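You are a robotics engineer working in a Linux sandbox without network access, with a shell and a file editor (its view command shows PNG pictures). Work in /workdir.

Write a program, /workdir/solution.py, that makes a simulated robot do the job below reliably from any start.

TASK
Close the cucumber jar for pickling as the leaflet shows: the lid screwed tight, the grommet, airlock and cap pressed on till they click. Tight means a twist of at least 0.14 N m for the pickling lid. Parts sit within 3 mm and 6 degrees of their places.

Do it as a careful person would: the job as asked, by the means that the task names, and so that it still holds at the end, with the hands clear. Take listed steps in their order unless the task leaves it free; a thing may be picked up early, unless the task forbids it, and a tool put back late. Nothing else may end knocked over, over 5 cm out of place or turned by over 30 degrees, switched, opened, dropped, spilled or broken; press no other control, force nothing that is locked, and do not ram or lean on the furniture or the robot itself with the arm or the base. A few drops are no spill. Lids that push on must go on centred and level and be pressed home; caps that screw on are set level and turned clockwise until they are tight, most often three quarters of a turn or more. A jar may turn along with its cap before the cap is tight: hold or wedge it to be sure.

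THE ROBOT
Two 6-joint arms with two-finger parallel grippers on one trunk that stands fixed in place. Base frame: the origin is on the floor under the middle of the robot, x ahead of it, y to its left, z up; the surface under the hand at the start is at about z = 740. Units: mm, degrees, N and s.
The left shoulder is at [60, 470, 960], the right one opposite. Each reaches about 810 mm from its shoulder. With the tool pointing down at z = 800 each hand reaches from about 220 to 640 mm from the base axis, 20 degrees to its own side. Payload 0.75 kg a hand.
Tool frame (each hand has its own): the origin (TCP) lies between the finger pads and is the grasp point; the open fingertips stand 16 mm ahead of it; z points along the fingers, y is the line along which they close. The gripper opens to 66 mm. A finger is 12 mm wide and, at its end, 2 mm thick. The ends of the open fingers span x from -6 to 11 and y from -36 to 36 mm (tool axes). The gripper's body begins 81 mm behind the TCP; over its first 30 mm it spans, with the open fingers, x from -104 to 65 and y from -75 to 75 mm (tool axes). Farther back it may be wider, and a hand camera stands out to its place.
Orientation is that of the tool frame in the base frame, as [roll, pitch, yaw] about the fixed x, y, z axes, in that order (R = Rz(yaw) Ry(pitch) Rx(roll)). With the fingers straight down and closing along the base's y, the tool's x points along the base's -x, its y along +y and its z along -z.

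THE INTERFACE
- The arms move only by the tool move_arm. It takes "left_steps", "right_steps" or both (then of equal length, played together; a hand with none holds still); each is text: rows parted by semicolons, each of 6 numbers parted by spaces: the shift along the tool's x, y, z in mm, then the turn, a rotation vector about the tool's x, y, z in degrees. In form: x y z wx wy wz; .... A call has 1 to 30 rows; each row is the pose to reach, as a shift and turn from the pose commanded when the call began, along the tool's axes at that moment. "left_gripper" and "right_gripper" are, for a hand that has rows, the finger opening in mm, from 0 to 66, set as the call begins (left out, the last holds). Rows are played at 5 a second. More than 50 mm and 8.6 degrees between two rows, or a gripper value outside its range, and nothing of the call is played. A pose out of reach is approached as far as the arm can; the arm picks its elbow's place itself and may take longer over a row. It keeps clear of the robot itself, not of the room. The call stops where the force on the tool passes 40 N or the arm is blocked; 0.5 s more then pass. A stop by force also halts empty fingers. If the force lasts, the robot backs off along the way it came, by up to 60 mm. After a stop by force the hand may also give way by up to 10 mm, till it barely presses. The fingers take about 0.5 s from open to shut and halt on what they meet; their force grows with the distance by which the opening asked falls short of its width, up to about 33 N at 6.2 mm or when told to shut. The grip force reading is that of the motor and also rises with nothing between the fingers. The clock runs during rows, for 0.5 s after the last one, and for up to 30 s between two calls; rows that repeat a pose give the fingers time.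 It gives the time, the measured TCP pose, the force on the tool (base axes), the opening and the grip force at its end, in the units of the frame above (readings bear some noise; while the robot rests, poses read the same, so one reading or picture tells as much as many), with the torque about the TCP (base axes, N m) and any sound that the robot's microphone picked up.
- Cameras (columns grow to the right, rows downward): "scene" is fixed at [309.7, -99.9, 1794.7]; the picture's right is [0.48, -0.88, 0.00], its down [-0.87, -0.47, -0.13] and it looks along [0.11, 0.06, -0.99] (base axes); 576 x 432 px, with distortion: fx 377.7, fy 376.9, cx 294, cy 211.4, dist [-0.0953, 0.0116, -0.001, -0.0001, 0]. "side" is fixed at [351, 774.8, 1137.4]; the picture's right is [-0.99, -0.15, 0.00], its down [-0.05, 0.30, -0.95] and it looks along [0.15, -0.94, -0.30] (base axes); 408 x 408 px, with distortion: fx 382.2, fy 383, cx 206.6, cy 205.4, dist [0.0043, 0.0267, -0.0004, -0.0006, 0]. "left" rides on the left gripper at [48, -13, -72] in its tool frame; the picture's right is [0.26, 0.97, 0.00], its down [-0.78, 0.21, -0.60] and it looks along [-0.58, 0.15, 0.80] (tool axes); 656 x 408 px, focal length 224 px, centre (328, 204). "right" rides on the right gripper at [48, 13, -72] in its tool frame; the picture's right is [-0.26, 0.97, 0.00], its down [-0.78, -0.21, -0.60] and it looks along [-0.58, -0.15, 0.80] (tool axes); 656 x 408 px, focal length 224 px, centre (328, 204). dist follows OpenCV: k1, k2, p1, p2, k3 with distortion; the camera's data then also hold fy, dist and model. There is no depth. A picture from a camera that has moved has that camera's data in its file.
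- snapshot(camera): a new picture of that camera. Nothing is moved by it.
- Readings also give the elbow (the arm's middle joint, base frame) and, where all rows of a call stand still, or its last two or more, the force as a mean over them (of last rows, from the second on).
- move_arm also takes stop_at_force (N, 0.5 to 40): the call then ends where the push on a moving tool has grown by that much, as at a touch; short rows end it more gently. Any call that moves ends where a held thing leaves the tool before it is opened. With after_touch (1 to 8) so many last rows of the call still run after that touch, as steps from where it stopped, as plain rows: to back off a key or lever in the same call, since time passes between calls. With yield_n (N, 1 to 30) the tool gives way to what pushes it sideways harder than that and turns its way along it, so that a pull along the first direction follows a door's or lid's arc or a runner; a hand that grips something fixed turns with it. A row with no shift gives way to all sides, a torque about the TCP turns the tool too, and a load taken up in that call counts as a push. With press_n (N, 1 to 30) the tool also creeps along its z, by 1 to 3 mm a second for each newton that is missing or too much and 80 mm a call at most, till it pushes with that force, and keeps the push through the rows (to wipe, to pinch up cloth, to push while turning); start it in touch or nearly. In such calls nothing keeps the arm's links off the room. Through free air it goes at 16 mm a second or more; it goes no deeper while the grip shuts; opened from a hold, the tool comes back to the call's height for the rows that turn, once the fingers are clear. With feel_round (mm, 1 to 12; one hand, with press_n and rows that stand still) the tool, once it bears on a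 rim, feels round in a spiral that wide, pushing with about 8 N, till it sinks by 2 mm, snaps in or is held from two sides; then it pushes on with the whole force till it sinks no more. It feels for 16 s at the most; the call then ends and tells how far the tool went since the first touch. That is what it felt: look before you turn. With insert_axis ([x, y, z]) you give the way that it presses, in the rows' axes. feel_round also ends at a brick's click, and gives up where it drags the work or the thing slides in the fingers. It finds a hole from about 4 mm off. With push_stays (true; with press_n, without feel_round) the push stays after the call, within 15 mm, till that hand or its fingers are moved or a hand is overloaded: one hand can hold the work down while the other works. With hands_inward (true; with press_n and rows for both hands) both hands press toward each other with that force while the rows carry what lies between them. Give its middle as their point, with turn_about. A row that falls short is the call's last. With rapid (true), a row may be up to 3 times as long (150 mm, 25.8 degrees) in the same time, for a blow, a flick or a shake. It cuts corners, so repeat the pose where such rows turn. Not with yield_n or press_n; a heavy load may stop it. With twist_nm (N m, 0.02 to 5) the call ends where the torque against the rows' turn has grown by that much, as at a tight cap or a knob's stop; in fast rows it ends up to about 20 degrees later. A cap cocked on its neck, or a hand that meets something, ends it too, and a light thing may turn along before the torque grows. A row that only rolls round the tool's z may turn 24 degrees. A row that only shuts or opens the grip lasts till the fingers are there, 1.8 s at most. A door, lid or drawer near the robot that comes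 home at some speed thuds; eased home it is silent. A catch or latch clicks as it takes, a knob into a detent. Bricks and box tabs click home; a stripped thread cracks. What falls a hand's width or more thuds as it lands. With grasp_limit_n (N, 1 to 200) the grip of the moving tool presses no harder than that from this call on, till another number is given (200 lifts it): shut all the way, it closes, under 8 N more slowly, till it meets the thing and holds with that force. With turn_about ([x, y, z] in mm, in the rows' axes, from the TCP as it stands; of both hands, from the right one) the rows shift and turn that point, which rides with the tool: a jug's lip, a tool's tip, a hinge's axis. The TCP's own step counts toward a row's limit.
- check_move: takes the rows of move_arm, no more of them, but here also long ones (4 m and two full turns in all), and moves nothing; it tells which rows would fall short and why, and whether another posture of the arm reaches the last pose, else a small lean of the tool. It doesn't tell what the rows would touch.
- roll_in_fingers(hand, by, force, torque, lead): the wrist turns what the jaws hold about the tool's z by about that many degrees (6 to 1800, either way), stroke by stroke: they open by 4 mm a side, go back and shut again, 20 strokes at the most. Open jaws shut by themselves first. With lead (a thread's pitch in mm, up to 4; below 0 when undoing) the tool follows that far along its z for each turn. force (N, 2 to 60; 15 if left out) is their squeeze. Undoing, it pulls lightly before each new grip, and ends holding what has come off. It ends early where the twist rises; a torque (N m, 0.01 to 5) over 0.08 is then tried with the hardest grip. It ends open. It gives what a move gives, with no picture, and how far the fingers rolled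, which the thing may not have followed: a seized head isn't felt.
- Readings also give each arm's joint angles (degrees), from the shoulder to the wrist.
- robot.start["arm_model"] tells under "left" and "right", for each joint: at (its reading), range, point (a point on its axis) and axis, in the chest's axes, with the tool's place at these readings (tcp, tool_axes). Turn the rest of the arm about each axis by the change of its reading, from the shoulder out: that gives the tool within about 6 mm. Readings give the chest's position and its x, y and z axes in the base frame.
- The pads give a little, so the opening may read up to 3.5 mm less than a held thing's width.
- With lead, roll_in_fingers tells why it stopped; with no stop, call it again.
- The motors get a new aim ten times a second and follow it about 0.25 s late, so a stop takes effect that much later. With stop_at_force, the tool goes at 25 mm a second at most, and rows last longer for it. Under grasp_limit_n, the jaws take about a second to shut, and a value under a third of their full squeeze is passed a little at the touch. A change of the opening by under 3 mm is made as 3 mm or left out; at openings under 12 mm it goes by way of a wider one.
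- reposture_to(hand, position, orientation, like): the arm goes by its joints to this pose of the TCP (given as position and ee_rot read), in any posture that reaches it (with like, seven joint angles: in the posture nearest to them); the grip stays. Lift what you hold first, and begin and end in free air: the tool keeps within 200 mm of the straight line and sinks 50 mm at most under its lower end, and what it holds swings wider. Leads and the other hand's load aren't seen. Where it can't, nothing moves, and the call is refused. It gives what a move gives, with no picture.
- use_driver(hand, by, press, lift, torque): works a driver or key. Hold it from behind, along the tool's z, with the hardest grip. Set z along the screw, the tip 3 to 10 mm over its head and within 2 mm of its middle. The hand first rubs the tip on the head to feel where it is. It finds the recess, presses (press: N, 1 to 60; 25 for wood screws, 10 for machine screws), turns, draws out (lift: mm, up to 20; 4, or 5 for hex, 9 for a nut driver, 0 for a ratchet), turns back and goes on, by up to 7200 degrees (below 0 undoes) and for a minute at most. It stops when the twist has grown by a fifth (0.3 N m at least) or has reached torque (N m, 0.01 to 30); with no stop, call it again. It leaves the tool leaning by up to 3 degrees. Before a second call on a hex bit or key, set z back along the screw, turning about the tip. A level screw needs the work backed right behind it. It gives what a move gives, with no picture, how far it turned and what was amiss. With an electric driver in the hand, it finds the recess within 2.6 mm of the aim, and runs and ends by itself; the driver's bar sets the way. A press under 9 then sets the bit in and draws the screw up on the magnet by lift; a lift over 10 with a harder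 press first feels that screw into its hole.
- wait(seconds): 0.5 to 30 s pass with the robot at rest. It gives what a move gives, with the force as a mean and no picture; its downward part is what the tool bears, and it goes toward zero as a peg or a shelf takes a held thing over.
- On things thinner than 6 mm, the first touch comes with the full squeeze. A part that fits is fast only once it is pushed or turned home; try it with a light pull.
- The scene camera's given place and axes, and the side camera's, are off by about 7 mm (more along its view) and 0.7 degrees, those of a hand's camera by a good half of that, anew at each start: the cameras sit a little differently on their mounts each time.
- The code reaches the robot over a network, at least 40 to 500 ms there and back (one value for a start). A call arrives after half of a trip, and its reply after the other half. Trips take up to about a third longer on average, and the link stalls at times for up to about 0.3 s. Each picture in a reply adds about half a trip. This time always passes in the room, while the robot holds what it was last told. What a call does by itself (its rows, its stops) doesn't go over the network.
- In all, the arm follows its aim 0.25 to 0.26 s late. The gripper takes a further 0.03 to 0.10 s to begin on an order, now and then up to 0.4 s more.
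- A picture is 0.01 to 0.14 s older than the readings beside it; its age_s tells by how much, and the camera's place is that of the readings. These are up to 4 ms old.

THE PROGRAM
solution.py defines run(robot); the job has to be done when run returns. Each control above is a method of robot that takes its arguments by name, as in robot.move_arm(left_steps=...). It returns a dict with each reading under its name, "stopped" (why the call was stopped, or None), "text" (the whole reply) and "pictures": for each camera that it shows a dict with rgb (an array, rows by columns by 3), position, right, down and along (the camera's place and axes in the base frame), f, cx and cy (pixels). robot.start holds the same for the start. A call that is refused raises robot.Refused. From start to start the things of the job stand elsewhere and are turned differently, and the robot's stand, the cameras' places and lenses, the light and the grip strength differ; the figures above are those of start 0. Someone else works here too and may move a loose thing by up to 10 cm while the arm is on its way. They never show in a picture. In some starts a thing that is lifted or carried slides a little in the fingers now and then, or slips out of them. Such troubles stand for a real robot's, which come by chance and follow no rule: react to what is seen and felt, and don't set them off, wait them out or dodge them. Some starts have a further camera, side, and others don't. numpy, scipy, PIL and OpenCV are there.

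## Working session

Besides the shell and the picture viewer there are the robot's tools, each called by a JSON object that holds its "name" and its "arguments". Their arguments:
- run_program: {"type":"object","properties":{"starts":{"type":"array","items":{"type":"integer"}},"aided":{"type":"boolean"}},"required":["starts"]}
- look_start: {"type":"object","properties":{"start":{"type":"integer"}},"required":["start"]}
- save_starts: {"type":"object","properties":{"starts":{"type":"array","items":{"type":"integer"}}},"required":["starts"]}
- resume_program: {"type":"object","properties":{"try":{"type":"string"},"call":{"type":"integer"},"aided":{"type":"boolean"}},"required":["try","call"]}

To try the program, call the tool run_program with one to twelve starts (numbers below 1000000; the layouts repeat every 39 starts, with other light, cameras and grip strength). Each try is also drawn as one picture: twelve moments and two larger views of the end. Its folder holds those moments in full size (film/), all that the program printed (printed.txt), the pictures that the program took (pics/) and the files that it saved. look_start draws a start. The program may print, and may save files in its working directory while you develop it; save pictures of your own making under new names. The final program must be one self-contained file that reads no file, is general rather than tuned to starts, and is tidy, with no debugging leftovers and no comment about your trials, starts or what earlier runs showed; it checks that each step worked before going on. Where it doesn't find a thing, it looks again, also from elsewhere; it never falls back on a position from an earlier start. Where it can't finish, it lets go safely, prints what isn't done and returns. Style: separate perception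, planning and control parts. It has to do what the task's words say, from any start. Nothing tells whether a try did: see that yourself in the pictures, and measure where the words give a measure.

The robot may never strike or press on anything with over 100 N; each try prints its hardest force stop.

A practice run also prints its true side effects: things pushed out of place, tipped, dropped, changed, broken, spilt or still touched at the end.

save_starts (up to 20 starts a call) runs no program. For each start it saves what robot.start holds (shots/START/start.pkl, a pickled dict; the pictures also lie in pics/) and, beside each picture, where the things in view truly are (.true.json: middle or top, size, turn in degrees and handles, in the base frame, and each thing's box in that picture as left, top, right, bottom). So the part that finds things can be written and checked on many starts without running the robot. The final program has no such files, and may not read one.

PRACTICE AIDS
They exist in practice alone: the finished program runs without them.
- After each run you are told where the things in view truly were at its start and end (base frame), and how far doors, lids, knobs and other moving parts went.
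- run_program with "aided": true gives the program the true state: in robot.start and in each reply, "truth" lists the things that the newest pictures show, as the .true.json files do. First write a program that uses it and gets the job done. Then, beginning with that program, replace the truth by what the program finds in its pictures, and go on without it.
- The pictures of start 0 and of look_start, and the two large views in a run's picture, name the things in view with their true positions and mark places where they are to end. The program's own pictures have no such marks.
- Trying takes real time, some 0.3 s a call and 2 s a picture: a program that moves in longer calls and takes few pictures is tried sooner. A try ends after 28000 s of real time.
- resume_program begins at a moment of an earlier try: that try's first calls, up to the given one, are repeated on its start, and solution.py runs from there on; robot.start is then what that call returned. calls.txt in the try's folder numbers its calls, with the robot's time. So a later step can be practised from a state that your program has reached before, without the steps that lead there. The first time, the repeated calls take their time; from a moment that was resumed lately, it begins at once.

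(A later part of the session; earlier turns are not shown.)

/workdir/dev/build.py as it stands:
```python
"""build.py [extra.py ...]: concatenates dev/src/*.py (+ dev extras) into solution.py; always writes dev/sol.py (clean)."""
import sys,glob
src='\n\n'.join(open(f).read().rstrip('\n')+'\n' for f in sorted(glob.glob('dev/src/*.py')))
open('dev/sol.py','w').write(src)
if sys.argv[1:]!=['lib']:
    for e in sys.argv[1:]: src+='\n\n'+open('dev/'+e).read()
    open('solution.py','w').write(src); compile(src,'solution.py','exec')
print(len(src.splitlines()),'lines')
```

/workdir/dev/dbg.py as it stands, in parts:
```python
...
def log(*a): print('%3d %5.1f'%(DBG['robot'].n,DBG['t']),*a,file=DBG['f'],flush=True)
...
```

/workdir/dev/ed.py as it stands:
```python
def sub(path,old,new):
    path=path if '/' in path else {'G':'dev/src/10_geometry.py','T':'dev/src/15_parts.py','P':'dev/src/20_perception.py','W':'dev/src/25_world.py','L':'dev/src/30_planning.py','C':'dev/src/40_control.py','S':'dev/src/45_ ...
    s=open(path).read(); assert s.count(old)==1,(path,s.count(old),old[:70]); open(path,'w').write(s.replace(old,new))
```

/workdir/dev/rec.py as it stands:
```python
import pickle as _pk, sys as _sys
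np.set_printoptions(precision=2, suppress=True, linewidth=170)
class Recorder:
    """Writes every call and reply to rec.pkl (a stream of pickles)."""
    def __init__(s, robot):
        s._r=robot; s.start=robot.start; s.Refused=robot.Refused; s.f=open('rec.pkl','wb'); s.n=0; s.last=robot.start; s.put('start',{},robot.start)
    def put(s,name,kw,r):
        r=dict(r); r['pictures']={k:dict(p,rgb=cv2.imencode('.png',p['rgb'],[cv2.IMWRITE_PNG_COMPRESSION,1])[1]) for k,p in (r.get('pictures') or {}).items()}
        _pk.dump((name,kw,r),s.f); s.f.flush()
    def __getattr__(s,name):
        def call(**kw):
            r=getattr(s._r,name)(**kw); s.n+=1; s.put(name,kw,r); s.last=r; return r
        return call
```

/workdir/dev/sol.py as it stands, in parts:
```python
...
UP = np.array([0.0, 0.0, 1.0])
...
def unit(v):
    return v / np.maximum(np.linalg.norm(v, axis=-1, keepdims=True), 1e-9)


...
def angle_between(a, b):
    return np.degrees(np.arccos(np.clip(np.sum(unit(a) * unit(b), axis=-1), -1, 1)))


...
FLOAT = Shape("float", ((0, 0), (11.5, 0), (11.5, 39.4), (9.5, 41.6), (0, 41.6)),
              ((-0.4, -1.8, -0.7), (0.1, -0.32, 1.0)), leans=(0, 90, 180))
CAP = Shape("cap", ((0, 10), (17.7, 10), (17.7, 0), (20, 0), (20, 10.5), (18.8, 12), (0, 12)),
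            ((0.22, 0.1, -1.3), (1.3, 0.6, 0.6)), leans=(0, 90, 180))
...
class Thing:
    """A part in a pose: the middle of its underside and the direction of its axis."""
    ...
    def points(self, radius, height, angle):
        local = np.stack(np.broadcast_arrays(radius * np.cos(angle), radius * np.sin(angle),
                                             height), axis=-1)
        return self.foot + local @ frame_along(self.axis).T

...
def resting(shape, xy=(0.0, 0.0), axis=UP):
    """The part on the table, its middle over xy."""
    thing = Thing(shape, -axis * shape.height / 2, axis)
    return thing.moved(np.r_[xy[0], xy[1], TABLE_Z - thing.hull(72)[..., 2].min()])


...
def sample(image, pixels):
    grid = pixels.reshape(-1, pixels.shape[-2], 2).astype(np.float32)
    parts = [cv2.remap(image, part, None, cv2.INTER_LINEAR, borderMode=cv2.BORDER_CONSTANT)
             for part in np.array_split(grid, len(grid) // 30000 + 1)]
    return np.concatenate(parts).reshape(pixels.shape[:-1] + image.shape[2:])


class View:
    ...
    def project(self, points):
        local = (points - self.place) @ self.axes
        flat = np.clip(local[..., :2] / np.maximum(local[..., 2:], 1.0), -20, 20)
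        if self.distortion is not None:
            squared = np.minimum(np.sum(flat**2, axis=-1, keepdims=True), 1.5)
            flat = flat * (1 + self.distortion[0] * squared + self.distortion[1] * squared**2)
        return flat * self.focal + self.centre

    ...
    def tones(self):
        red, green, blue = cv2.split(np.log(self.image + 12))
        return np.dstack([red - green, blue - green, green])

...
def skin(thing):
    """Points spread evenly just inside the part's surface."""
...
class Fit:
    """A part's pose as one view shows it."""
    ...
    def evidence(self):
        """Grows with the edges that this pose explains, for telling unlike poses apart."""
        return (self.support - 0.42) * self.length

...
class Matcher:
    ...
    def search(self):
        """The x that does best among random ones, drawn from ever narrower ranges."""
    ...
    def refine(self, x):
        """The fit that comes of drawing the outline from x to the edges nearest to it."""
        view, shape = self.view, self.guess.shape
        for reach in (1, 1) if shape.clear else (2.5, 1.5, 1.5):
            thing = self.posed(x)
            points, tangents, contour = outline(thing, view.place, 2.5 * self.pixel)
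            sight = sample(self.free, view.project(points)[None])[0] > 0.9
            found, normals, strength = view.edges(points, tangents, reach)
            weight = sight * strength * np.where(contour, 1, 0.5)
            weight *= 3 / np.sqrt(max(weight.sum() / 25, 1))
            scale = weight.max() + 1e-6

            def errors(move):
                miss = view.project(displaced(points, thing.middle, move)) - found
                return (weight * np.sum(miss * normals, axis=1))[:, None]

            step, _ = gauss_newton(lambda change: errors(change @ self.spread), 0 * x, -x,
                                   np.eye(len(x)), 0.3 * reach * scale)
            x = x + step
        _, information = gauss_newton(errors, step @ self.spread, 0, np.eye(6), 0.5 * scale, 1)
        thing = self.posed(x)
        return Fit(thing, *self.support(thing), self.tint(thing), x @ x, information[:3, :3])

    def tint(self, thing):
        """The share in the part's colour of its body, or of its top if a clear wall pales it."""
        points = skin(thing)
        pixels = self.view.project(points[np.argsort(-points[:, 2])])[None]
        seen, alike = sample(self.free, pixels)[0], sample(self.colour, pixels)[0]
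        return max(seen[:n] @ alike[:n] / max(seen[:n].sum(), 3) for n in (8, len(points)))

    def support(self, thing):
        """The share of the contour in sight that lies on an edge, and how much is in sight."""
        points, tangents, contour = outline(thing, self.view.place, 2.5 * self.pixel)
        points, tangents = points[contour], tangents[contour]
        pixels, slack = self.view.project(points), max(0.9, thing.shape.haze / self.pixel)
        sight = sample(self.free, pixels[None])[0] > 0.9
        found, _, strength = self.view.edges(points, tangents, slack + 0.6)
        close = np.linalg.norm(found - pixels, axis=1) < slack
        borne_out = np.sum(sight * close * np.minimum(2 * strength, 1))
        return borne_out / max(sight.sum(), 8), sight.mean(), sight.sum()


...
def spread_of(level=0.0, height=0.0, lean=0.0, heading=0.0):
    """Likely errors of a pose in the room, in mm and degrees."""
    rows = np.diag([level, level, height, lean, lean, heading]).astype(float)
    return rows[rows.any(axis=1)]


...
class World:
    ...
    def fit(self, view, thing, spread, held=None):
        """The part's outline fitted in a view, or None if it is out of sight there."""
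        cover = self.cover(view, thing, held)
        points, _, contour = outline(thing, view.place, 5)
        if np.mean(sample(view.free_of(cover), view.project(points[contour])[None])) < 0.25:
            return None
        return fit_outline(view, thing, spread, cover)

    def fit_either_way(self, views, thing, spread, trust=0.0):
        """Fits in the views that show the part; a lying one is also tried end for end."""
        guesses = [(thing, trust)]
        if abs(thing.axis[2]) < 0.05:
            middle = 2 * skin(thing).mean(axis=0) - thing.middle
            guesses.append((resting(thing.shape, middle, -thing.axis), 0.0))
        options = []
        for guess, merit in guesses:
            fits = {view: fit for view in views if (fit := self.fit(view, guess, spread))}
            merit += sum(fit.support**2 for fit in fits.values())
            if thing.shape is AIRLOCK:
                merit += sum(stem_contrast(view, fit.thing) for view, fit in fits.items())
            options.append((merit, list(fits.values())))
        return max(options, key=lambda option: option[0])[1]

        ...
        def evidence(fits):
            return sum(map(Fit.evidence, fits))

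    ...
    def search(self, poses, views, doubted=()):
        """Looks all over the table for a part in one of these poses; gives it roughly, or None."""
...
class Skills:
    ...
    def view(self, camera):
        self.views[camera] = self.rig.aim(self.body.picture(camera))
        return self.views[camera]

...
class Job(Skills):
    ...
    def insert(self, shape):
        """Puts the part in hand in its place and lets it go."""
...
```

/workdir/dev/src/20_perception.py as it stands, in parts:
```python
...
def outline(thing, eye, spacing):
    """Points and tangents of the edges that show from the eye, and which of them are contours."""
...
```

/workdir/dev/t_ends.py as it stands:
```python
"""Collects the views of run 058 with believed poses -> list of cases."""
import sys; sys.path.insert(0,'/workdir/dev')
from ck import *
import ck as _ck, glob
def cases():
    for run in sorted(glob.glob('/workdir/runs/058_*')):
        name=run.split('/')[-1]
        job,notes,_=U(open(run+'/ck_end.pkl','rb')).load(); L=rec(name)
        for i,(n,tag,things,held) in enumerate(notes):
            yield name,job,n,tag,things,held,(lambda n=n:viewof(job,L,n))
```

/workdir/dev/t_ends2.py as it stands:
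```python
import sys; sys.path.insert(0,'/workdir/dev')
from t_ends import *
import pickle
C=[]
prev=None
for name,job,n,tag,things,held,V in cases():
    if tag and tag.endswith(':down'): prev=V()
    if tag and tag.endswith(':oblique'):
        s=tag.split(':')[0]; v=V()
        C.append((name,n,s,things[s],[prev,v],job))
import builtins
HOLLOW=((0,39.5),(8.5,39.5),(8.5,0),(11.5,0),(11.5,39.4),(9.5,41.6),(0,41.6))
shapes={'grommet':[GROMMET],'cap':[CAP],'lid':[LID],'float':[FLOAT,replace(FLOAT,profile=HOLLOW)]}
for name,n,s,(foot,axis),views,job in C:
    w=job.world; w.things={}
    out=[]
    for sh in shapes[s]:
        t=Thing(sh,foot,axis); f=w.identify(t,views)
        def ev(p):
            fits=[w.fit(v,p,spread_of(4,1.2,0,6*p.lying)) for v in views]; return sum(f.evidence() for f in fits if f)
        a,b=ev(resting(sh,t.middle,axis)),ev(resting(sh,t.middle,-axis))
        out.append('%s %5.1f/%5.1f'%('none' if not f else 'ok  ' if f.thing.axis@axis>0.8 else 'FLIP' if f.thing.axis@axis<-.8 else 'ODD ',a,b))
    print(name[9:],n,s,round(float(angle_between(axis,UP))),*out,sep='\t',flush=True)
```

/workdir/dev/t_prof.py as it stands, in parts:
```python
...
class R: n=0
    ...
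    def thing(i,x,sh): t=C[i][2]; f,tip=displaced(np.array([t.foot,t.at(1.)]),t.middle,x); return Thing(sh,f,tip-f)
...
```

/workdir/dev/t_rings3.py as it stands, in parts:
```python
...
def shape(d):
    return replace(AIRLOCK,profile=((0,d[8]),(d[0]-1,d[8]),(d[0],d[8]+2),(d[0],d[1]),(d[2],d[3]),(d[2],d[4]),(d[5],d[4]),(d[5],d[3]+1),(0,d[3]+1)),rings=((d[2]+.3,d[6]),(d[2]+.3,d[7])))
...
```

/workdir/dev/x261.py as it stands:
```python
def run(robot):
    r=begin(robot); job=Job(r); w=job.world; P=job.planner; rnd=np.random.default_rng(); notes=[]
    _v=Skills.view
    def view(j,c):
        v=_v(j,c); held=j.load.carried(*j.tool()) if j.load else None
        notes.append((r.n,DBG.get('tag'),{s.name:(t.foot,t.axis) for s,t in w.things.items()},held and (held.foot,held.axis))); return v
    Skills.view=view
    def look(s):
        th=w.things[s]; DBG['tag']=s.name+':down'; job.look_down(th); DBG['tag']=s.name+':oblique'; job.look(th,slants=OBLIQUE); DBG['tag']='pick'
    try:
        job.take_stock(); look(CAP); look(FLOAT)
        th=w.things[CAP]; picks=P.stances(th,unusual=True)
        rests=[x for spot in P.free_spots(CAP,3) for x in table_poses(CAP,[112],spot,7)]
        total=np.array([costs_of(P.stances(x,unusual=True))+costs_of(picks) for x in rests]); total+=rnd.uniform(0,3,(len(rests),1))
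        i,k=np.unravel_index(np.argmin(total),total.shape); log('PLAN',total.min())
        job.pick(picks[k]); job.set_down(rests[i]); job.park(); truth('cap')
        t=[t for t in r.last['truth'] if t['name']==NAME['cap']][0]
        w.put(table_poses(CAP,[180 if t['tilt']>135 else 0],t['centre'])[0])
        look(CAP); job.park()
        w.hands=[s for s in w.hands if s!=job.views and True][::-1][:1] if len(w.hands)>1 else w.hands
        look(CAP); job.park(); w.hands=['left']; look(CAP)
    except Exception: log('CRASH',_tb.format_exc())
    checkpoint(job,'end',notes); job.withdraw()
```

{"name": "run_program", "arguments": {"starts": [44,52,24,21,1071,1016,9,216], "aided": true}}

```text
start 44: the program ran to its end; ended at 70 s after 33 calls; force stops 0; side effects: none; picture: runs/059_start44/film.png
truly, at the start (base frame, mm): cucumber jar middle [336.0, -29.0, 822.0], turned -116.0 degrees; pickle press middle [465.0, -36.0, 759.0], turned -149.0 degrees; pickling weight middle [266.0, 161.0, 757.0], turned 54.0 degrees; airlock float middle [234.0, -265.0, 761.0], turned 33.0 degrees; pickling lid middle [450.0, 125.0, 758.0], turned -176.0 degrees; grommet middle [296.0, -394.0, 748.0], turned -168.0 degrees; airlock middle [514.0, -333.0, 757.0], turned 47.0 degrees; airlock cap middle [392.0, -392.0, 746.0], turned -19.0 degrees; airlock block middle [400.0, -250.0, 754.0], turned -90.0 degrees; pickling leaflet middle [647.0, -28.0, 873.0], turned -85.0 degrees
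truly, at the end (base frame, mm): cucumber jar middle [336.0, -29.0, 822.0], turned -116.0 degrees; pickle press middle [465.0, -36.0, 759.0], turned -149.0 degrees; pickling weight middle [266.0, 161.0, 757.0], turned 54.0 degrees; airlock float middle [234.0, -265.0, 761.0], turned 33.0 degrees; pickling lid middle [450.0, 125.0, 758.0], turned -176.0 degrees; grommet middle [296.0, -394.0, 748.0], turned -168.0 degrees; airlock middle [514.0, -333.0, 757.0], turned 47.0 degrees; airlock cap middle [392.0, -392.0, 746.0], turned -19.0 degrees; airlock block middle [400.0, -250.0, 754.0], turned -90.0 degrees; pinwheel middle [330.0, 806.0, 755.0], turned -100.0 degrees; pinwheel middle [250.0, 806.0, 755.0], turned 11.0 degrees

start 52: the program ran to its end; ended at 69 s after 31 calls; force stops 0; side effects: none; picture: runs/059_start52/film.png
truly, at the start (base frame, mm): cucumber jar middle [534.0, -187.0, 822.0], turned 128.0 degrees; pickle press middle [324.0, 0.0, 759.0], turned 10.0 degrees; pickling weight middle [399.0, 137.0, 757.0], turned 155.0 degrees; airlock float middle [297.0, -234.0, 761.0], turned -123.0 degrees; pickling lid middle [493.0, -18.0, 758.0], turned -85.0 degrees; grommet middle [306.0, -357.0, 748.0], turned -144.0 degrees; airlock middle [384.0, -106.0, 757.0], turned 101.0 degrees; airlock cap middle [467.0, -392.0, 746.0], turned -134.0 degrees; airlock block middle [450.0, -300.0, 754.0], turned -90.0 degrees
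truly, at the end (base frame, mm): cucumber jar middle [534.0, -187.0, 822.0], turned 128.0 degrees; pickle press middle [324.0, 0.0, 759.0], turned 10.0 degrees; pickling weight middle [399.0, 137.0, 757.0], turned 155.0 degrees; airlock float middle [297.0, -234.0, 761.0], turned -123.0 degrees; pickling lid middle [493.0, -18.0, 758.0], turned -85.0 degrees; grommet middle [306.0, -357.0, 748.0], turned -144.0 degrees; airlock middle [384.0, -106.0, 757.0], turned 101.0 degrees; airlock cap middle [467.0, -392.0, 746.0], turned -134.0 degrees; pinwheel middle [300.0, 756.0, 755.0], turned 11.0 degrees; pinwheel middle [380.0, 756.0, 755.0], turned -100.0 degrees; pinwheel middle [460.0, 756.0, 755.0], turned 8.0 degrees; airlock block middle [450.0, -300.0, 754.0], turned -90.0 degrees

start 24: the program ran to its end; ended at 68 s after 31 calls; force stops 0; side effects: none; picture: runs/059_start24/film.png
truly, at the start (base frame, mm): cucumber jar middle [297.0, -120.0, 822.0], turned 33.0 degrees; pickle press middle [257.0, 149.0, 759.0], turned -63.0 degrees; pickling weight middle [304.0, 347.0, 757.0], turned 130.0 degrees; airlock float middle [492.0, -81.0, 761.0], turned 32.0 degrees; pickling lid middle [450.0, 66.0, 758.0], turned 18.0 degrees; grommet middle [274.0, 39.0, 748.0], turned -41.0 degrees; airlock middle [401.0, -416.0, 757.0], turned 47.0 degrees; airlock cap middle [484.0, -231.0, 746.0], turned 82.0 degrees; airlock block middle [400.0, -250.0, 754.0], turned -90.0 degrees; pickling leaflet middle [676.0, -101.0, 873.0], turned -92.0 degrees
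truly, at the end (base frame, mm): cucumber jar middle [296.0, -39.0, 823.0], turned 32.0 degrees; pickle press middle [257.0, 149.0, 759.0], turned -63.0 degrees; pickling weight middle [304.0, 347.0, 757.0], turned 130.0 degrees; airlock float middle [492.0, -81.0, 761.0], turned 32.0 degrees; pickling lid middle [450.0, 66.0, 758.0], turned 18.0 degrees; grommet middle [274.0, 39.0, 748.0], turned -41.0 degrees; airlock middle [401.0, -416.0, 757.0], turned 47.0 degrees; airlock cap middle [484.0, -231.0, 746.0], turned 82.0 degrees; pinwheel middle [330.0, 806.0, 755.0], turned -100.0 degrees

start 21: the program ran to its end; ended at 73 s after 30 calls; force stops 0; side effects: none; picture: runs/059_start21/film.png
truly, at the start (base frame, mm): cucumber jar middle [541.0, 197.0, 822.0], turned 72.0 degrees; pickle press middle [359.0, 27.0, 759.0], turned 177.0 degrees; pickling weight middle [486.0, 343.0, 757.0], turned -126.0 degrees; airlock float middle [640.0, 42.0, 761.0], turned 99.0 degrees; pickling lid middle [510.0, 40.0, 758.0], turned -34.0 degrees; grommet middle [397.0, -92.0, 748.0], turned -48.0 degrees; airlock middle [417.0, -260.0, 757.0], turned 145.0 degrees; airlock cap middle [313.0, -179.0, 746.0], turned 117.0 degrees; airlock block middle [500.0, -150.0, 754.0], turned -90.0 degrees
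truly, at the end (base frame, mm): cucumber jar middle [542.0, 253.0, 823.0], turned 73.0 degrees; pickle press middle [359.0, 27.0, 759.0], turned 177.0 degrees; pickling weight middle [486.0, 343.0, 757.0], turned -126.0 degrees; airlock float middle [640.0, 42.0, 761.0], turned 99.0 degrees; pickling lid middle [510.0, 40.0, 758.0], turned -34.0 degrees; grommet middle [397.0, -92.0, 748.0], turned -48.0 degrees; airlock middle [417.0, -260.0, 757.0], turned 145.0 degrees; airlock cap middle [313.0, -179.0, 746.0], turned 117.0 degrees

start 1071: the program ran to its end; ended at 72 s after 31 calls; force stops 0; side effects: none; picture: runs/059_start1071/film.png
truly, at the start (base frame, mm): cucumber jar middle [335.0, -132.0, 822.0], turned 168.0 degrees; pickle press middle [335.0, 268.0, 759.0], turned 107.0 degrees; pickling weight middle [292.0, 129.0, 757.0], turned 132.0 degrees; airlock float middle [298.0, -251.0, 761.0], turned -55.0 degrees; pickling lid middle [406.0, 111.0, 758.0], turned -84.0 degrees; grommet middle [300.0, 36.0, 748.0], turned -20.0 degrees; airlock middle [425.0, -392.0, 757.0], turned -123.0 degrees; airlock cap middle [417.0, -481.0, 746.0], turned -2.0 degrees; airlock block middle [400.0, -250.0, 754.0], turned -90.0 degrees; pickling leaflet middle [621.0, -46.0, 873.0], turned -91.0 degrees
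truly, at the end (base frame, mm): cucumber jar middle [335.0, -132.0, 822.0], turned 168.0 degrees; pickle press middle [335.0, 268.0, 759.0], turned 107.0 degrees; pickling weight middle [292.0, 129.0, 757.0], turned 132.0 degrees; airlock float middle [298.0, -251.0, 761.0], turned -55.0 degrees; pickling lid middle [406.0, 111.0, 758.0], turned -84.0 degrees; grommet middle [300.0, 36.0, 748.0], turned -20.0 degrees; airlock middle [425.0, -392.0, 757.0], turned -123.0 degrees; airlock cap middle [417.0, -481.0, 746.0], turned -2.0 degrees

start 1016: the program ran to its end; ended at 67 s after 31 calls; force stops 0; side effects: none; picture: runs/059_start1016/film.png
truly, at the start (base frame, mm): cucumber jar middle [510.0, -70.0, 822.0], turned 93.0 degrees; pickle press middle [268.0, -89.0, 759.0], turned 20.0 degrees; pickling weight middle [370.0, 138.0, 757.0], turned 16.0 degrees; airlock float middle [490.0, -235.0, 761.0], turned -56.0 degrees; pickling lid middle [493.0, 73.0, 758.0], turned -170.0 degrees; grommet middle [583.0, -159.0, 748.0], turned -101.0 degrees; airlock middle [408.0, -94.0, 757.0], turned 4.0 degrees; airlock cap middle [570.0, -348.0, 746.0], turned -119.0 degrees; airlock block middle [450.0, -350.0, 754.0], turned -90.0 degrees; pickling leaflet middle [744.0, -72.0, 873.0], turned -81.0 degrees
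truly, at the end (base frame, mm): cucumber jar middle [510.0, -70.0, 822.0], turned 93.0 degrees; pickle press middle [268.0, -89.0, 759.0], turned 20.0 degrees; pickling weight middle [370.0, 138.0, 757.0], turned 16.0 degrees; airlock float middle [490.0, -235.0, 761.0], turned -56.0 degrees; pickling lid middle [493.0, 73.0, 758.0], turned -170.0 degrees; grommet middle [583.0, -159.0, 748.0], turned -101.0 degrees; airlock middle [408.0, -94.0, 757.0], turned 4.0 degrees; airlock cap middle [570.0, -348.0, 746.0], turned -119.0 degrees; pinwheel middle [300.0, 706.0, 755.0], turned 11.0 degrees; pinwheel middle [380.0, 706.0, 755.0], turned -100.0 degrees; pinwheel middle [460.0, 706.0, 755.0], turned 8.0 degrees; airlock block middle [450.0, -350.0, 754.0], turned -90.0 degrees; baking sheet middle [380.0, 745.0, 744.0], turned -90.0 degrees; pinwheel middle [300.0, 784.0, 755.0], turned -45.0 degrees; pinwheel middle [380.0, 784.0, 755.0], turned 94.0 degrees

start 9: the program ran to its end; ended at 68 s after 31 calls; force stops 0; side effects: none; picture: runs/059_start9/film.png
truly, at the start (base frame, mm): cucumber jar middle [337.0, -137.0, 822.0], turned -139.0 degrees; pickle press middle [362.0, 14.0, 759.0], turned -112.0 degrees; pickling weight middle [294.0, 165.0, 757.0], turned -97.0 degrees; airlock float middle [515.0, -36.0, 761.0], turned 72.0 degrees; pickling lid middle [443.0, 184.0, 758.0], turned -95.0 degrees; grommet middle [462.0, -65.0, 748.0], turned 57.0 degrees; airlock middle [486.0, -164.0, 757.0], turned 76.0 degrees; airlock cap middle [292.0, -326.0, 746.0], turned -105.0 degrees; airlock block middle [450.0, -250.0, 754.0], turned -90.0 degrees; pickling leaflet middle [715.0, -76.0, 873.0], turned -98.0 degrees
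truly, at the end (base frame, mm): cucumber jar middle [267.0, -84.0, 823.0], turned -138.0 degrees; pickle press middle [362.0, 14.0, 759.0], turned -112.0 degrees; pickling weight middle [294.0, 165.0, 757.0], turned -97.0 degrees; airlock float middle [515.0, -36.0, 761.0], turned 72.0 degrees; pickling lid middle [443.0, 184.0, 758.0], turned -95.0 degrees; grommet middle [462.0, -65.0, 748.0], turned 57.0 degrees; airlock middle [486.0, -164.0, 757.0], turned 76.0 degrees; airlock cap middle [292.0, -326.0, 746.0], turned -105.0 degrees; pinwheel middle [300.0, 806.0, 755.0], turned 11.0 degrees

start 216: the program ran to its end; ended at 89 s after 38 calls; force stops 0; side effects: none; picture: runs/059_start216/film.png
truly, at the start (base frame, mm): cucumber jar middle [541.0, 197.0, 822.0], turned 72.0 degrees; pickle press middle [359.0, 26.0, 759.0], turned 177.0 degrees; pickling weight middle [486.0, 343.0, 757.0], turned -126.0 degrees; airlock float middle [640.0, 42.0, 761.0], turned 99.0 degrees; pickling lid middle [510.0, 40.0, 758.0], turned -34.0 degrees; grommet middle [397.0, -92.0, 748.0], turned -48.0 degrees; airlock middle [417.0, -261.0, 757.0], turned 145.0 degrees; airlock cap middle [313.0, -179.0, 746.0], turned 117.0 degrees; airlock block middle [500.0, -150.0, 754.0], turned -90.0 degrees
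truly, at the end (base frame, mm): cucumber jar middle [583.0, 122.0, 823.0], turned 71.0 degrees; pickle press middle [359.0, 26.0, 759.0], turned 177.0 degrees; pickling weight middle [486.0, 343.0, 757.0], turned -126.0 degrees; airlock float middle [640.0, 42.0, 761.0], turned 99.0 degrees; pickling lid middle [510.0, 40.0, 758.0], turned -34.0 degrees; grommet middle [397.0, -92.0, 748.0], turned -48.0 degrees; airlock middle [417.0, -261.0, 757.0], turned 145.0 degrees; airlock cap middle [313.0, -179.0, 746.0], turned 117.0 degrees
```

View /workdir/v/between.png

```text
The path /workdir/v/between.png does not exist. Please provide a valid path.
```

```bash
cd /workdir && grep -h -A0 -E 'PLAN|TROUBLE' runs/059_*/log.txt | cut -c1-100; sed -i 's/table_poses(CAP,\[112\],spot,7)/table_poses(CAP,[96],spot,7)/' dev/x261.py; python3 dev/build.py rec.py dbg.py x261.py; python3 - <<'E'
from PIL import Image
im=Image.new('RGB',(656*2,408))
for i,(r,n) in enumerate((('201',88),('259',87))): im.paste(Image.open(f'runs/058_start{r}/p{n:03d}.png'),(656*(i%2),408*(i//2)))
im.save('v/between.png')
E
```

```text
 27  51.1 PLAN inf
--
 28  63.6 TROUBLE a pose is out of reach
--
 27  55.3 PLAN inf
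--
 28  67.7 TROUBLE a pose is out of reach
--
 27  55.7 PLAN inf
--
 27  55.7 TROUBLE a pose is out of reach
--
 34  70.5 PLAN inf
--
 35  85.2 TROUBLE a pose is out of reach
--
 27  49.9 PLAN inf
--
 28  63.8 TROUBLE a pose is out of reach
--
 27  54.4 PLAN inf
--
 30  63.9 TROUBLE the cap is not where it was
--
 27  52.3 PLAN inf
--
 28  64.5 TROUBLE a pose is out of reach
--
 27  52.0 PLAN inf
--
 28  64.2 TROUBLE a pose is out of reach
2533 lines
```

View /workdir/v/between.png

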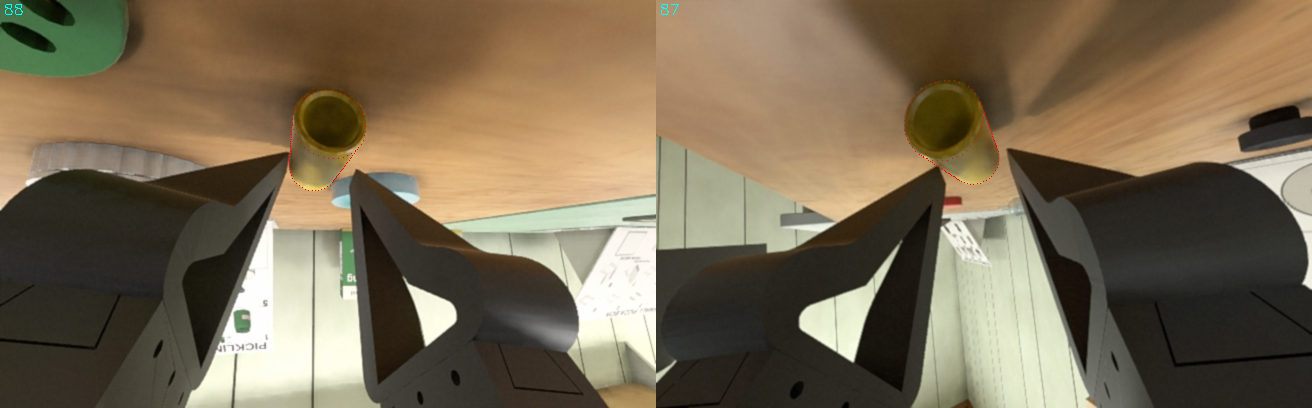

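{"name": "run_program", "arguments": {"starts": [44,52,7,25,1071,1016], "aided": true}}

```text
start 44: the program ran to its end; ended at 120 s after 56 calls; force stops 0; side effects: none; picture: runs/060_start44/film.png
truly, at the start (base frame, mm): cucumber jar middle [336.0, -29.0, 822.0], turned -116.0 degrees; pickle press middle [465.0, -36.0, 759.0], turned -149.0 degrees; pickling weight middle [266.0, 161.0, 757.0], turned 54.0 degrees; airlock float middle [234.0, -265.0, 761.0], turned 33.0 degrees; pickling lid middle [450.0, 125.0, 758.0], turned -176.0 degrees; grommet middle [296.0, -394.0, 748.0], turned -168.0 degrees; airlock middle [514.0, -333.0, 757.0], turned 47.0 degrees; airlock cap middle [392.0, -392.0, 746.0], turned -19.0 degrees; airlock block middle [400.0, -250.0, 754.0], turned -90.0 degrees; pickling leaflet middle [647.0, -28.0, 873.0], turned -85.0 degrees
truly, at the end (base frame, mm): cucumber jar middle [336.0, -29.0, 822.0], turned -116.0 degrees; pickle press middle [465.0, -36.0, 759.0], turned -149.0 degrees; pickling weight middle [266.0, 161.0, 757.0], turned 54.0 degrees; airlock float middle [234.0, -265.0, 761.0], turned 33.0 degrees; pickling lid middle [450.0, 125.0, 758.0], turned -176.0 degrees; grommet middle [296.0, -394.0, 748.0], turned -168.0 degrees; airlock middle [514.0, -333.0, 757.0], turned 47.0 degrees; airlock cap middle [473.0, -137.0, 760.0], turned 39.0 degrees; pinwheel middle [330.0, 806.0, 755.0], turned -100.0 degrees; pinwheel middle [250.0, 806.0, 755.0], turned 11.0 degrees

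start 52: the program ran to its end; ended at 136 s after 63 calls; force stops 0; side effects: none; picture: runs/060_start52/film.png
truly, at the start (base frame, mm): cucumber jar middle [534.0, -187.0, 822.0], turned 128.0 degrees; pickle press middle [324.0, 0.0, 759.0], turned 10.0 degrees; pickling weight middle [399.0, 137.0, 757.0], turned 155.0 degrees; airlock float middle [297.0, -234.0, 761.0], turned -123.0 degrees; pickling lid middle [493.0, -18.0, 758.0], turned -85.0 degrees; grommet middle [306.0, -357.0, 748.0], turned -144.0 degrees; airlock middle [384.0, -106.0, 757.0], turned 101.0 degrees; airlock cap middle [467.0, -392.0, 746.0], turned -134.0 degrees; airlock block middle [450.0, -300.0, 754.0], turned -90.0 degrees
truly, at the end (base frame, mm): cucumber jar middle [534.0, -187.0, 822.0], turned 128.0 degrees; pickle press middle [324.0, 0.0, 759.0], turned 10.0 degrees; pickling weight middle [399.0, 137.0, 757.0], turned 155.0 degrees; airlock float middle [297.0, -234.0, 761.0], turned -123.0 degrees; pickling lid middle [493.0, -18.0, 758.0], turned -85.0 degrees; grommet middle [306.0, -357.0, 748.0], turned -144.0 degrees; airlock middle [384.0, -106.0, 757.0], turned 101.0 degrees; airlock cap middle [400.0, 59.0, 760.0], turned -15.0 degrees

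start 7: the program ran to its end; ended at 133 s after 63 calls; force stops 0; side effects: none; picture: runs/060_start7/film.png
truly, at the start (base frame, mm): cucumber jar middle [496.0, -53.0, 822.0], turned -79.0 degrees; pickle press middle [263.0, 69.0, 759.0], turned -176.0 degrees; pickling weight middle [309.0, 284.0, 757.0], turned 45.0 degrees; airlock float middle [303.0, -240.0, 761.0], turned -44.0 degrees; pickling lid middle [475.0, 134.0, 758.0], turned 83.0 degrees; grommet middle [244.0, -230.0, 748.0], turned 100.0 degrees; airlock middle [363.0, -47.0, 757.0], turned -117.0 degrees; airlock cap middle [564.0, -324.0, 746.0], turned -13.0 degrees; airlock block middle [450.0, -200.0, 754.0], turned -90.0 degrees; pickling leaflet middle [723.0, 114.0, 873.0], turned -72.0 degrees
truly, at the end (base frame, mm): cucumber jar middle [496.0, -53.0, 822.0], turned -79.0 degrees; pickle press middle [263.0, 69.0, 759.0], turned -176.0 degrees; pickling weight middle [309.0, 284.0, 757.0], turned 45.0 degrees; airlock float middle [303.0, -240.0, 761.0], turned -44.0 degrees; pickling lid middle [475.0, 134.0, 758.0], turned 83.0 degrees; grommet middle [244.0, -230.0, 748.0], turned 100.0 degrees; airlock middle [363.0, -47.0, 757.0], turned -117.0 degrees; airlock cap middle [351.0, 118.0, 746.0], turned -157.0 degrees

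start 25: the program ran to its end; ended at 136 s after 63 calls; force stops 0; side effects: none; picture: runs/060_start25/film.png
truly, at the start (base frame, mm): cucumber jar middle [512.0, 60.0, 822.0], turned 7.0 degrees; pickle press middle [384.0, 204.0, 759.0], turned -58.0 degrees; pickling weight middle [384.0, 22.0, 757.0], turned -177.0 degrees; airlock float middle [484.0, -139.0, 761.0], turned -131.0 degrees; pickling lid middle [551.0, 290.0, 758.0], turned -102.0 degrees; grommet middle [541.0, -46.0, 748.0], turned -152.0 degrees; airlock middle [597.0, -336.0, 757.0], turned -75.0 degrees; airlock cap middle [451.0, -312.0, 746.0], turned 31.0 degrees; airlock block middle [550.0, -200.0, 754.0], turned -90.0 degrees
truly, at the end (base frame, mm): cucumber jar middle [512.0, 60.0, 822.0], turned 7.0 degrees; pickle press middle [384.0, 204.0, 759.0], turned -58.0 degrees; pickling weight middle [384.0, 22.0, 757.0], turned -177.0 degrees; airlock float middle [484.0, -139.0, 761.0], turned -131.0 degrees; pickling lid middle [551.0, 290.0, 758.0], turned -102.0 degrees; grommet middle [541.0, -46.0, 748.0], turned -152.0 degrees; airlock middle [597.0, -336.0, 757.0], turned -75.0 degrees; airlock cap middle [369.0, -84.0, 746.0], turned 76.0 degrees

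start 1071: the program ran to its end; ended at 79 s after 32 calls; force stops 0; side effects: none; picture: runs/060_start1071/film.png
truly, at the start (base frame, mm): cucumber jar middle [335.0, -132.0, 822.0], turned 168.0 degrees; pickle press middle [335.0, 268.0, 759.0], turned 107.0 degrees; pickling weight middle [292.0, 129.0, 757.0], turned 132.0 degrees; airlock float middle [298.0, -251.0, 761.0], turned -55.0 degrees; pickling lid middle [406.0, 111.0, 758.0], turned -84.0 degrees; grommet middle [300.0, 36.0, 748.0], turned -20.0 degrees; airlock middle [425.0, -392.0, 757.0], turned -123.0 degrees; airlock cap middle [417.0, -481.0, 746.0], turned -2.0 degrees; airlock block middle [400.0, -250.0, 754.0], turned -90.0 degrees; pickling leaflet middle [621.0, -46.0, 873.0], turned -91.0 degrees
truly, at the end (base frame, mm): cucumber jar middle [335.0, -132.0, 822.0], turned 168.0 degrees; pickle press middle [335.0, 268.0, 759.0], turned 107.0 degrees; pickling weight middle [292.0, 129.0, 757.0], turned 132.0 degrees; airlock float middle [298.0, -251.0, 761.0], turned -55.0 degrees; pickling lid middle [406.0, 111.0, 758.0], turned -84.0 degrees; grommet middle [300.0, 36.0, 748.0], turned -20.0 degrees; airlock middle [425.0, -392.0, 757.0], turned -123.0 degrees; airlock cap middle [417.0, -481.0, 746.0], turned -2.0 degrees

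start 1016: the program ran to its end; ended at 136 s after 65 calls; force stops 0; side effects: none; picture: runs/060_start1016/film.png
truly, at the start (base frame, mm): cucumber jar middle [510.0, -70.0, 822.0], turned 93.0 degrees; pickle press middle [268.0, -89.0, 759.0], turned 20.0 degrees; pickling weight middle [370.0, 138.0, 757.0], turned 16.0 degrees; airlock float middle [490.0, -235.0, 761.0], turned -56.0 degrees; pickling lid middle [493.0, 73.0, 758.0], turned -170.0 degrees; grommet middle [583.0, -159.0, 748.0], turned -101.0 degrees; airlock middle [408.0, -94.0, 757.0], turned 4.0 degrees; airlock cap middle [570.0, -348.0, 746.0], turned -119.0 degrees; airlock block middle [450.0, -350.0, 754.0], turned -90.0 degrees; pickling leaflet middle [744.0, -72.0, 873.0], turned -81.0 degrees
truly, at the end (base frame, mm): cucumber jar middle [510.0, -70.0, 822.0], turned 93.0 degrees; pickle press middle [268.0, -89.0, 759.0], turned 20.0 degrees; pickling weight middle [370.0, 138.0, 757.0], turned 16.0 degrees; airlock float middle [490.0, -235.0, 761.0], turned -56.0 degrees; pickling lid middle [493.0, 73.0, 758.0], turned -170.0 degrees; grommet middle [583.0, -159.0, 748.0], turned -101.0 degrees; airlock middle [408.0, -94.0, 757.0], turned 4.0 degrees; airlock cap middle [377.0, 31.0, 746.0], turned 33.0 degrees; pinwheel middle [300.0, 706.0, 755.0], turned 11.0 degrees; pinwheel middle [380.0, 706.0, 755.0], turned -100.0 degrees; pinwheel middle [460.0, 706.0, 755.0], turned 8.0 degrees; baking sheet middle [380.0, 745.0, 744.0], turned -90.0 degrees; pinwheel middle [300.0, 784.0, 755.0], turned -45.0 degrees; airlock block middle [450.0, -350.0, 754.0], turned -90.0 degrees; pinwheel middle [380.0, 784.0, 755.0], turned 94.0 degrees
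```

```bash
cd /workdir && python3 dev/build.py >/dev/null; grep -h TRUTH runs/060_*/log.txt | cut -c1-110; sed -i "s#'/workdir/runs/058_\*'#'/workdir/runs/058_*')+glob.glob('/workdir/runs/059_*')+glob.glob('/workdir/runs/060_*'#" dev/t_ends.py && cat > dev/t_ends3.py <<'E'
import sys; sys.path.insert(0,'/workdir/dev')
from t_ends import *
BORE={'float':8.5,'cap':17.7}
def shade(view,thing):
    bore=BORE[thing.shape.name]
    facing=-unit(view.place-thing.foot)@thing.axis
    if facing<0.3: return None
    radii=bore+np.array([-2.5,-1.5,1,1.5])[:,None]
    px=view.project(thing.points(radii,0,np.linspace(0,2*np.pi,24,False)))
    light=np.log(sample(view.image,px).max(axis=2)+12); ok=sample(view.free,px).min(axis=0)>.9
    if ok.sum()<8: return None
    c=(light[2:].max(axis=0)-light[:2].min(axis=0))[ok]
    return facing,np.median(c),np.percentile(c,25),np.percentile(c,75)
rows=[]
for name,job,n,tag,things,held,V in cases():
    if not tag or ':' not in tag or tag.split(':')[0] not in BORE: continue
    s=tag.split(':')[0]
    if name in('060_start44','060_start52') and n>35: continue
    v=V(); w=job.world; w.things={}; sh=FLOAT if s=='float' else CAP; t=Thing(sh,*things[s])
    for true,axis in ((1,t.axis),(0,-t.axis)):
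        p=resting(sh,t.middle,axis); f=w.fit(v,p,spread_of(4,1.2,0,6*p.lying))
        if f and (c:=shade(v,f.thing)): rows.append((s,true,round(float(angle_between(t.axis,UP))),name,n,tag,*np.round(c,2),round(f.support,2)))
import itertools
for k,g in itertools.groupby(sorted(rows,key=lambda r:(r[0],r[1],r[2],r[5])),key=lambda r:(r[0],r[1],r[2],r[5])):
    g=list(g); print(k,len(g),' '.join('%.2f'%r[7] for r in sorted(g,key=lambda r:r[7])))
E
python3 dev/t_ends3.py
```

```text
 48  98.8 TRUTH cap [377.0, 31.0, 746.0] [740.0, 752.0] yaw 33.0 tilt 180 |
 46  97.9 TRUTH cap [369.0, -84.0, 746.0] [740.0, 752.0] yaw 76.0 tilt 180 |
 46  96.1 TRUTH cap [473.0, -137.0, 760.0] [736.0, 784.0] yaw 39.0 tilt 90 |
 46  96.5 TRUTH cap [400.0, 59.0, 760.0] [731.0, 788.0] yaw -15.0 tilt 87 |
 46  96.8 TRUTH cap [351.0, 118.0, 746.0] [740.0, 752.0] yaw -157.0 tilt 180 |
('cap', 0, 0, 'cap:down') 22 -0.04 -0.03 -0.03 -0.03 -0.03 -0.03 -0.02 -0.02 -0.02 -0.02 -0.02 -0.02 -0.02 -0.02 -0.02 -0.01 -0.01 -0.01 -0.01 -0.01 -0.01 -0.01
('cap', 0, 0, 'cap:oblique') 22 -0.06 -0.06 -0.06 -0.06 -0.06 -0.05 -0.05 -0.05 -0.05 -0.05 -0.05 -0.04 -0.04 -0.04 -0.04 -0.04 -0.03 -0.03 -0.03 -0.03 -0.02 -0.01
('cap', 1, 180, 'cap:down') 9 0.36 0.36 0.46 0.50 0.50 0.53 0.55 0.55 0.56
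('cap', 1, 180, 'cap:oblique') 9 0.34 0.43 0.46 0.51 0.52 0.53 0.53 0.53 0.56
('float', 0, 0, 'float:down') 22 -0.04 -0.03 -0.03 -0.03 -0.03 -0.02 -0.02 -0.02 -0.02 -0.01 -0.01 -0.01 -0.00 0.00 -0.00 -0.00 -0.00 -0.00 0.00 0.00 -0.00 0.00
('float', 0, 0, 'float:oblique') 22 -0.05 -0.05 -0.04 -0.03 -0.03 -0.02 -0.02 -0.01 -0.01 -0.01 -0.01 -0.01 -0.01 0.00 -0.00 0.00 -0.00 -0.00 0.00 -0.00 -0.00 0.01
('float', 0, 90, 'float:down') 3 0.08 0.09 0.17
('float', 0, 90, 'float:oblique') 8 -0.01 -0.01 0.01 0.02 0.03 0.05 0.06 0.08
('float', 1, 90, 'float:oblique') 5 0.13 0.49 0.62 0.63 0.86
('float', 1, 180, 'float:down') 4 0.73 1.34 1.66 1.68
('float', 1, 180, 'float:oblique') 4 0.69 0.69 0.74 0.98
```

```bash
cd /workdir && sed -n 266,288p dev/src/20_perception.py && python3 - <<'E'
import sys; sys.path.insert(0,'dev')
from ed import sub
sub('T','''    Leans are the angles from upright at which it can rest on the table, the usual one first.
    """''','''    Leans are the angles from upright at which it can rest on the table, the usual one first.
    Bore is the radius of a hollow in the underside, for parts whose two ends are alike in outline.
    """''')
sub('T','''    leans: tuple = (0,)
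''','''    leans: tuple = (0,)
    bore: float = 0.0
''')
sub('T','''((-0.4, -1.8, -0.7), (0.1, -0.32, 1.0)), leans=(0, 90, 180))''','''((-0.4, -1.8, -1.1), (0.1, -0.32, 1.0)), leans=(0, 90, 180), bore=8.5)''')
sub('T','''((0.22, 0.1, -1.3), (1.3, 0.6, 0.6)), leans=(0, 90, 180))''','''((0.22, 0.1, -1.3), (1.3, 0.6, 0.6)), leans=(0, 90, 180), bore=17.7)''')
E
```

```text
@dataclass(frozen=True)
class Fit:
    """A part's pose as one view shows it."""
    thing: Thing
    support: float             # share of the visible contour that lies on an edge
    visible: float             # share of the contour that is in sight
    length: int                # how many points of the contour are in sight
    colour: float              # share of what is in sight that has the part's colour
    surprise: float            # the squared distance from the guess, in likely errors
    information: np.ndarray    # of the middle's place, from the edges alone

    @property
    def good(self):
        return self.support > 0.55 and self.support * self.visible > 0.2 and self.colour > 0.3

    def evidence(self):
        """Grows with the edges that this pose explains, for telling unlike poses apart."""
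        return (self.support - 0.42) * self.length

    def merit(self):
        return self.good + self.support + 0.3 * self.colour - 0.005 * self.surprise
```

```bash
cd /workdir && python3 - <<'E'
import sys; sys.path.insert(0,'dev')
from ed import sub
sub('P','''    colour: float              # share of what is in sight that has the part's colour
''','''    colour: float              # share of what is in sight that has the part's colour
    hollow: float              # from -1 to 1, whether its bore shows where it should; 0 if unseen
''')
sub('P','''        return (self.support - 0.42) * self.length
''','''        return (self.support - 0.42 + 0.12 * self.hollow) * self.length
''')
sub('P','''        return Fit(thing, *self.support(thing), self.tint(thing), x @ x, information[:3, :3])
''','''        return Fit(thing, *self.support(thing), self.tint(thing), self.hollow(thing), x @ x,
                   information[:3, :3])
''')
sub('P','''    def support(self, thing):
''','''    def hollow(self, thing):
        """From -1 to 1, whether the bore is darker than its rim; 0 where that cannot be seen."""
        view, bore = self.view, thing.shape.bore
        if not bore or unit(thing.foot - view.place) @ thing.axis < 0.3:
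            return 0.0
        radii = bore + np.array([[-2.5], [-1.5], [1.0], [1.5]])
        pixels = view.project(thing.points(radii, 0, np.linspace(0, 2 * np.pi, 24, False)))
        light = np.log(sample(view.image, pixels).max(axis=2) + 12)
        shade = light[2:].max(axis=0) - light[:2].min(axis=0)
        shade = shade[sample(self.free, pixels).min(axis=0) > 0.9]
        return np.clip(np.median(shade) / 0.17 - 1, -1, 1) if len(shade) > 7 else 0.0

    def support(self, thing):
''')
sub('W','''            merit += sum(fit.support**2 for fit in fits.values())''','''            merit += sum(fit.support**2 + 0.25 * fit.hollow for fit in fits.values())''')
E
python3 dev/build.py && sed -i "s/^shapes=.*/shapes={'grommet':[GROMMET],'cap':[CAP],'lid':[LID],'float':[FLOAT]}/; s/^for name,n,s,(foot,axis),views,job in C:/for name,n,s,(foot,axis),views,job in [c for c in C if c[2] in ('cap','float') and not (c[0] in ('060_start44','060_start52') and c[1]>35)]:/" dev/t_ends2.py && python3 dev/t_ends2.py > /tmp/ends2.txt; awk -F'\t' '{split($5,a," "); k=$3" "$4" "a[1]; c[k]++} END{for(k in c) print k,c[k]}' /tmp/ends2.txt | sort; python3 - <<'E'
import re
R=[]
for l in open('/tmp/ends2.txt'):
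    m=re.search(r'([\d.]+)/ *([-\d.]+)',l); R.append((float(m[1])/float(m[2]),l.strip()))
for r in sorted(R)[:8]: print(round(r[0],2),r[1])
E
```

```text
2427 lines
cap 0 none 1
cap 0 ok 21
cap 180 ok 9
float 0 ok 22
float 180 ok 4
float 90 FLIP 1
float 90 ok 21
0.97 5	56	float	90	FLIP  68.7/ 71.0
1.05 1016	57	float	90	ok    97.1/ 92.2
1.11 25	62	float	90	ok   101.1/ 91.4
1.13 25	84	float	90	ok    51.1/ 45.2
1.13 1016	128	float	90	ok    68.9/ 60.8
1.13 7	84	float	90	ok    70.7/ 62.3
1.14 21	58	float	90	ok    85.6/ 75.3
1.14 21	80	float	90	ok    76.8/ 67.3
```

```bash
cd /workdir && md5sum solution.py; grep -n none /tmp/ends2.txt; grep -n "hollow\|bore" solution.py; grep -H TROUBLE runs/060_*/log.txt runs/059_start44/log.txt | cut -c1-120
```

```text
0d111ce58ef8cedfc8a54395af7b636e  solution.py
17:212	27	cap	0	none  85.3/ 65.1
135:    Bore is the radius of a hollow in the underside, for parts whose two ends are alike in outline.
144:    bore: float = 0.0
175:              ((-0.4, -1.8, -1.1), (0.1, -0.32, 1.0)), leans=(0, 90, 180), bore=8.5)
177:            ((0.22, 0.1, -1.3), (1.3, 0.6, 0.6)), leans=(0, 90, 180), bore=17.7)
348:        """This view with everything masked but what shows in the top of a hollow thing."""
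514:    hollow: float              # from -1 to 1, whether its bore shows where it should; 0 if unseen
524:        return (self.support - 0.42 + 0.12 * self.hollow) * self.length
609:        return Fit(thing, *self.support(thing), self.tint(thing), self.hollow(thing), x @ x,
619:    def hollow(self, thing):
620:        """From -1 to 1, whether the bore is darker than its rim; 0 where that cannot be seen."""
621:        view, bore = self.view, thing.shape.bore
622:        if not bore or unit(thing.foot - view.place) @ thing.axis < 0.3:
624:        radii = bore + np.array([[-2.5], [-1.5], [1.0], [1.5]])
1008:            merit += sum(fit.support**2 + 0.25 * fit.hollow for fit in fits.values())
runs/060_start1071/log.txt: 29  70.9 TROUBLE the cap is not where it was
runs/059_start44/log.txt: 30  63.9 TROUBLE the cap is not where it was
```

```bash
cd /workdir && cat > /tmp/c212.py <<'E'
import sys; sys.path.insert(0,'/workdir/dev')
from t_ends import *
from PIL import Image
tiles=[]
for name,job,n,tag,things,held,V in cases():
    if name=='058_start212' and tag and tag.startswith('cap:'):
        v=V(); w=job.world; w.things={}; t=Thing(CAP,*things['cap']); f=w.fit(v,t,spread_of(4,1.2))
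        print(n,tag,f.support,f.visible,f.colour,f.good,f.evidence())
        px=v.project(skin(t)); print(np.median(sample(v.tones()-v.wood,px[None])[0],axis=0), CAP.colour)
        tiles.append(Image.fromarray(np.clip(v.image,0,255).astype(np.uint8)))
im=Image.new('RGB',(656*2,408))
for i,t in enumerate(tiles): im.paste(t,(656*i,0))
im.save('/workdir/v/c212.png')
E
python3 /tmp/c212.py; awk '$1>=27' runs/060_start1071/log.txt | grep -vE '  mv|  off' | cut -c1-140 | head -8;  awk '$1>=27' runs/059_start44/log.txt | grep -vE '  mv|  off' | cut -c1-140 | head -8
```

```text
25 cap:down 0.935064935064935 1.0 1.0 True 39.66
[ 0.68  0.32 -0.39] ((0.22, 0.1, -1.3), (1.3, 0.6, 0.6))
27 cap:oblique 0.8958333333333334 1.0 0.2584888 False 45.68000000000001
[0.09 0.41 0.19] ((0.22, 0.1, -1.3), (1.3, 0.6, 0.6))
 27  56.3 PLAN 10.10949750284039
 27  56.3 PICK cap right tilt 48 head 115 cost 5.9 [ 424.4 -480.1  746. ]
 29  70.9     fit p29 cap 0.94/0.81/0.18 d [-0.3 -1.  -0. ] 0.0 deg foot [ 424.1 -481.1  740. ] BAD
 29  70.9 TROUBLE the cap is not where it was
 29  70.9 CRASH Traceback (most recent call last):
  File "solution.py", line 2526, in run
    job.pick(picks[k]); job.set_down(rests[i]); job.park(); truth('cap')
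    ~~~~~~~~^^^^^^^^^^
 27  54.4 PLAN inf
 27  54.4 PICK cap right tilt -174 head 0 cost inf [ 389.5 -394.   746. ]
 30  63.9 TROUBLE the cap is not where it was
 30  63.9 CRASH Traceback (most recent call last):
  File "solution.py", line 2526, in run
    job.pick(picks[k]); job.set_down(rests[i]); job.park(); truth('cap')
    ~~~~~~~~^^^^^^^^^^
  File "solution.py", line 2437, in g
```

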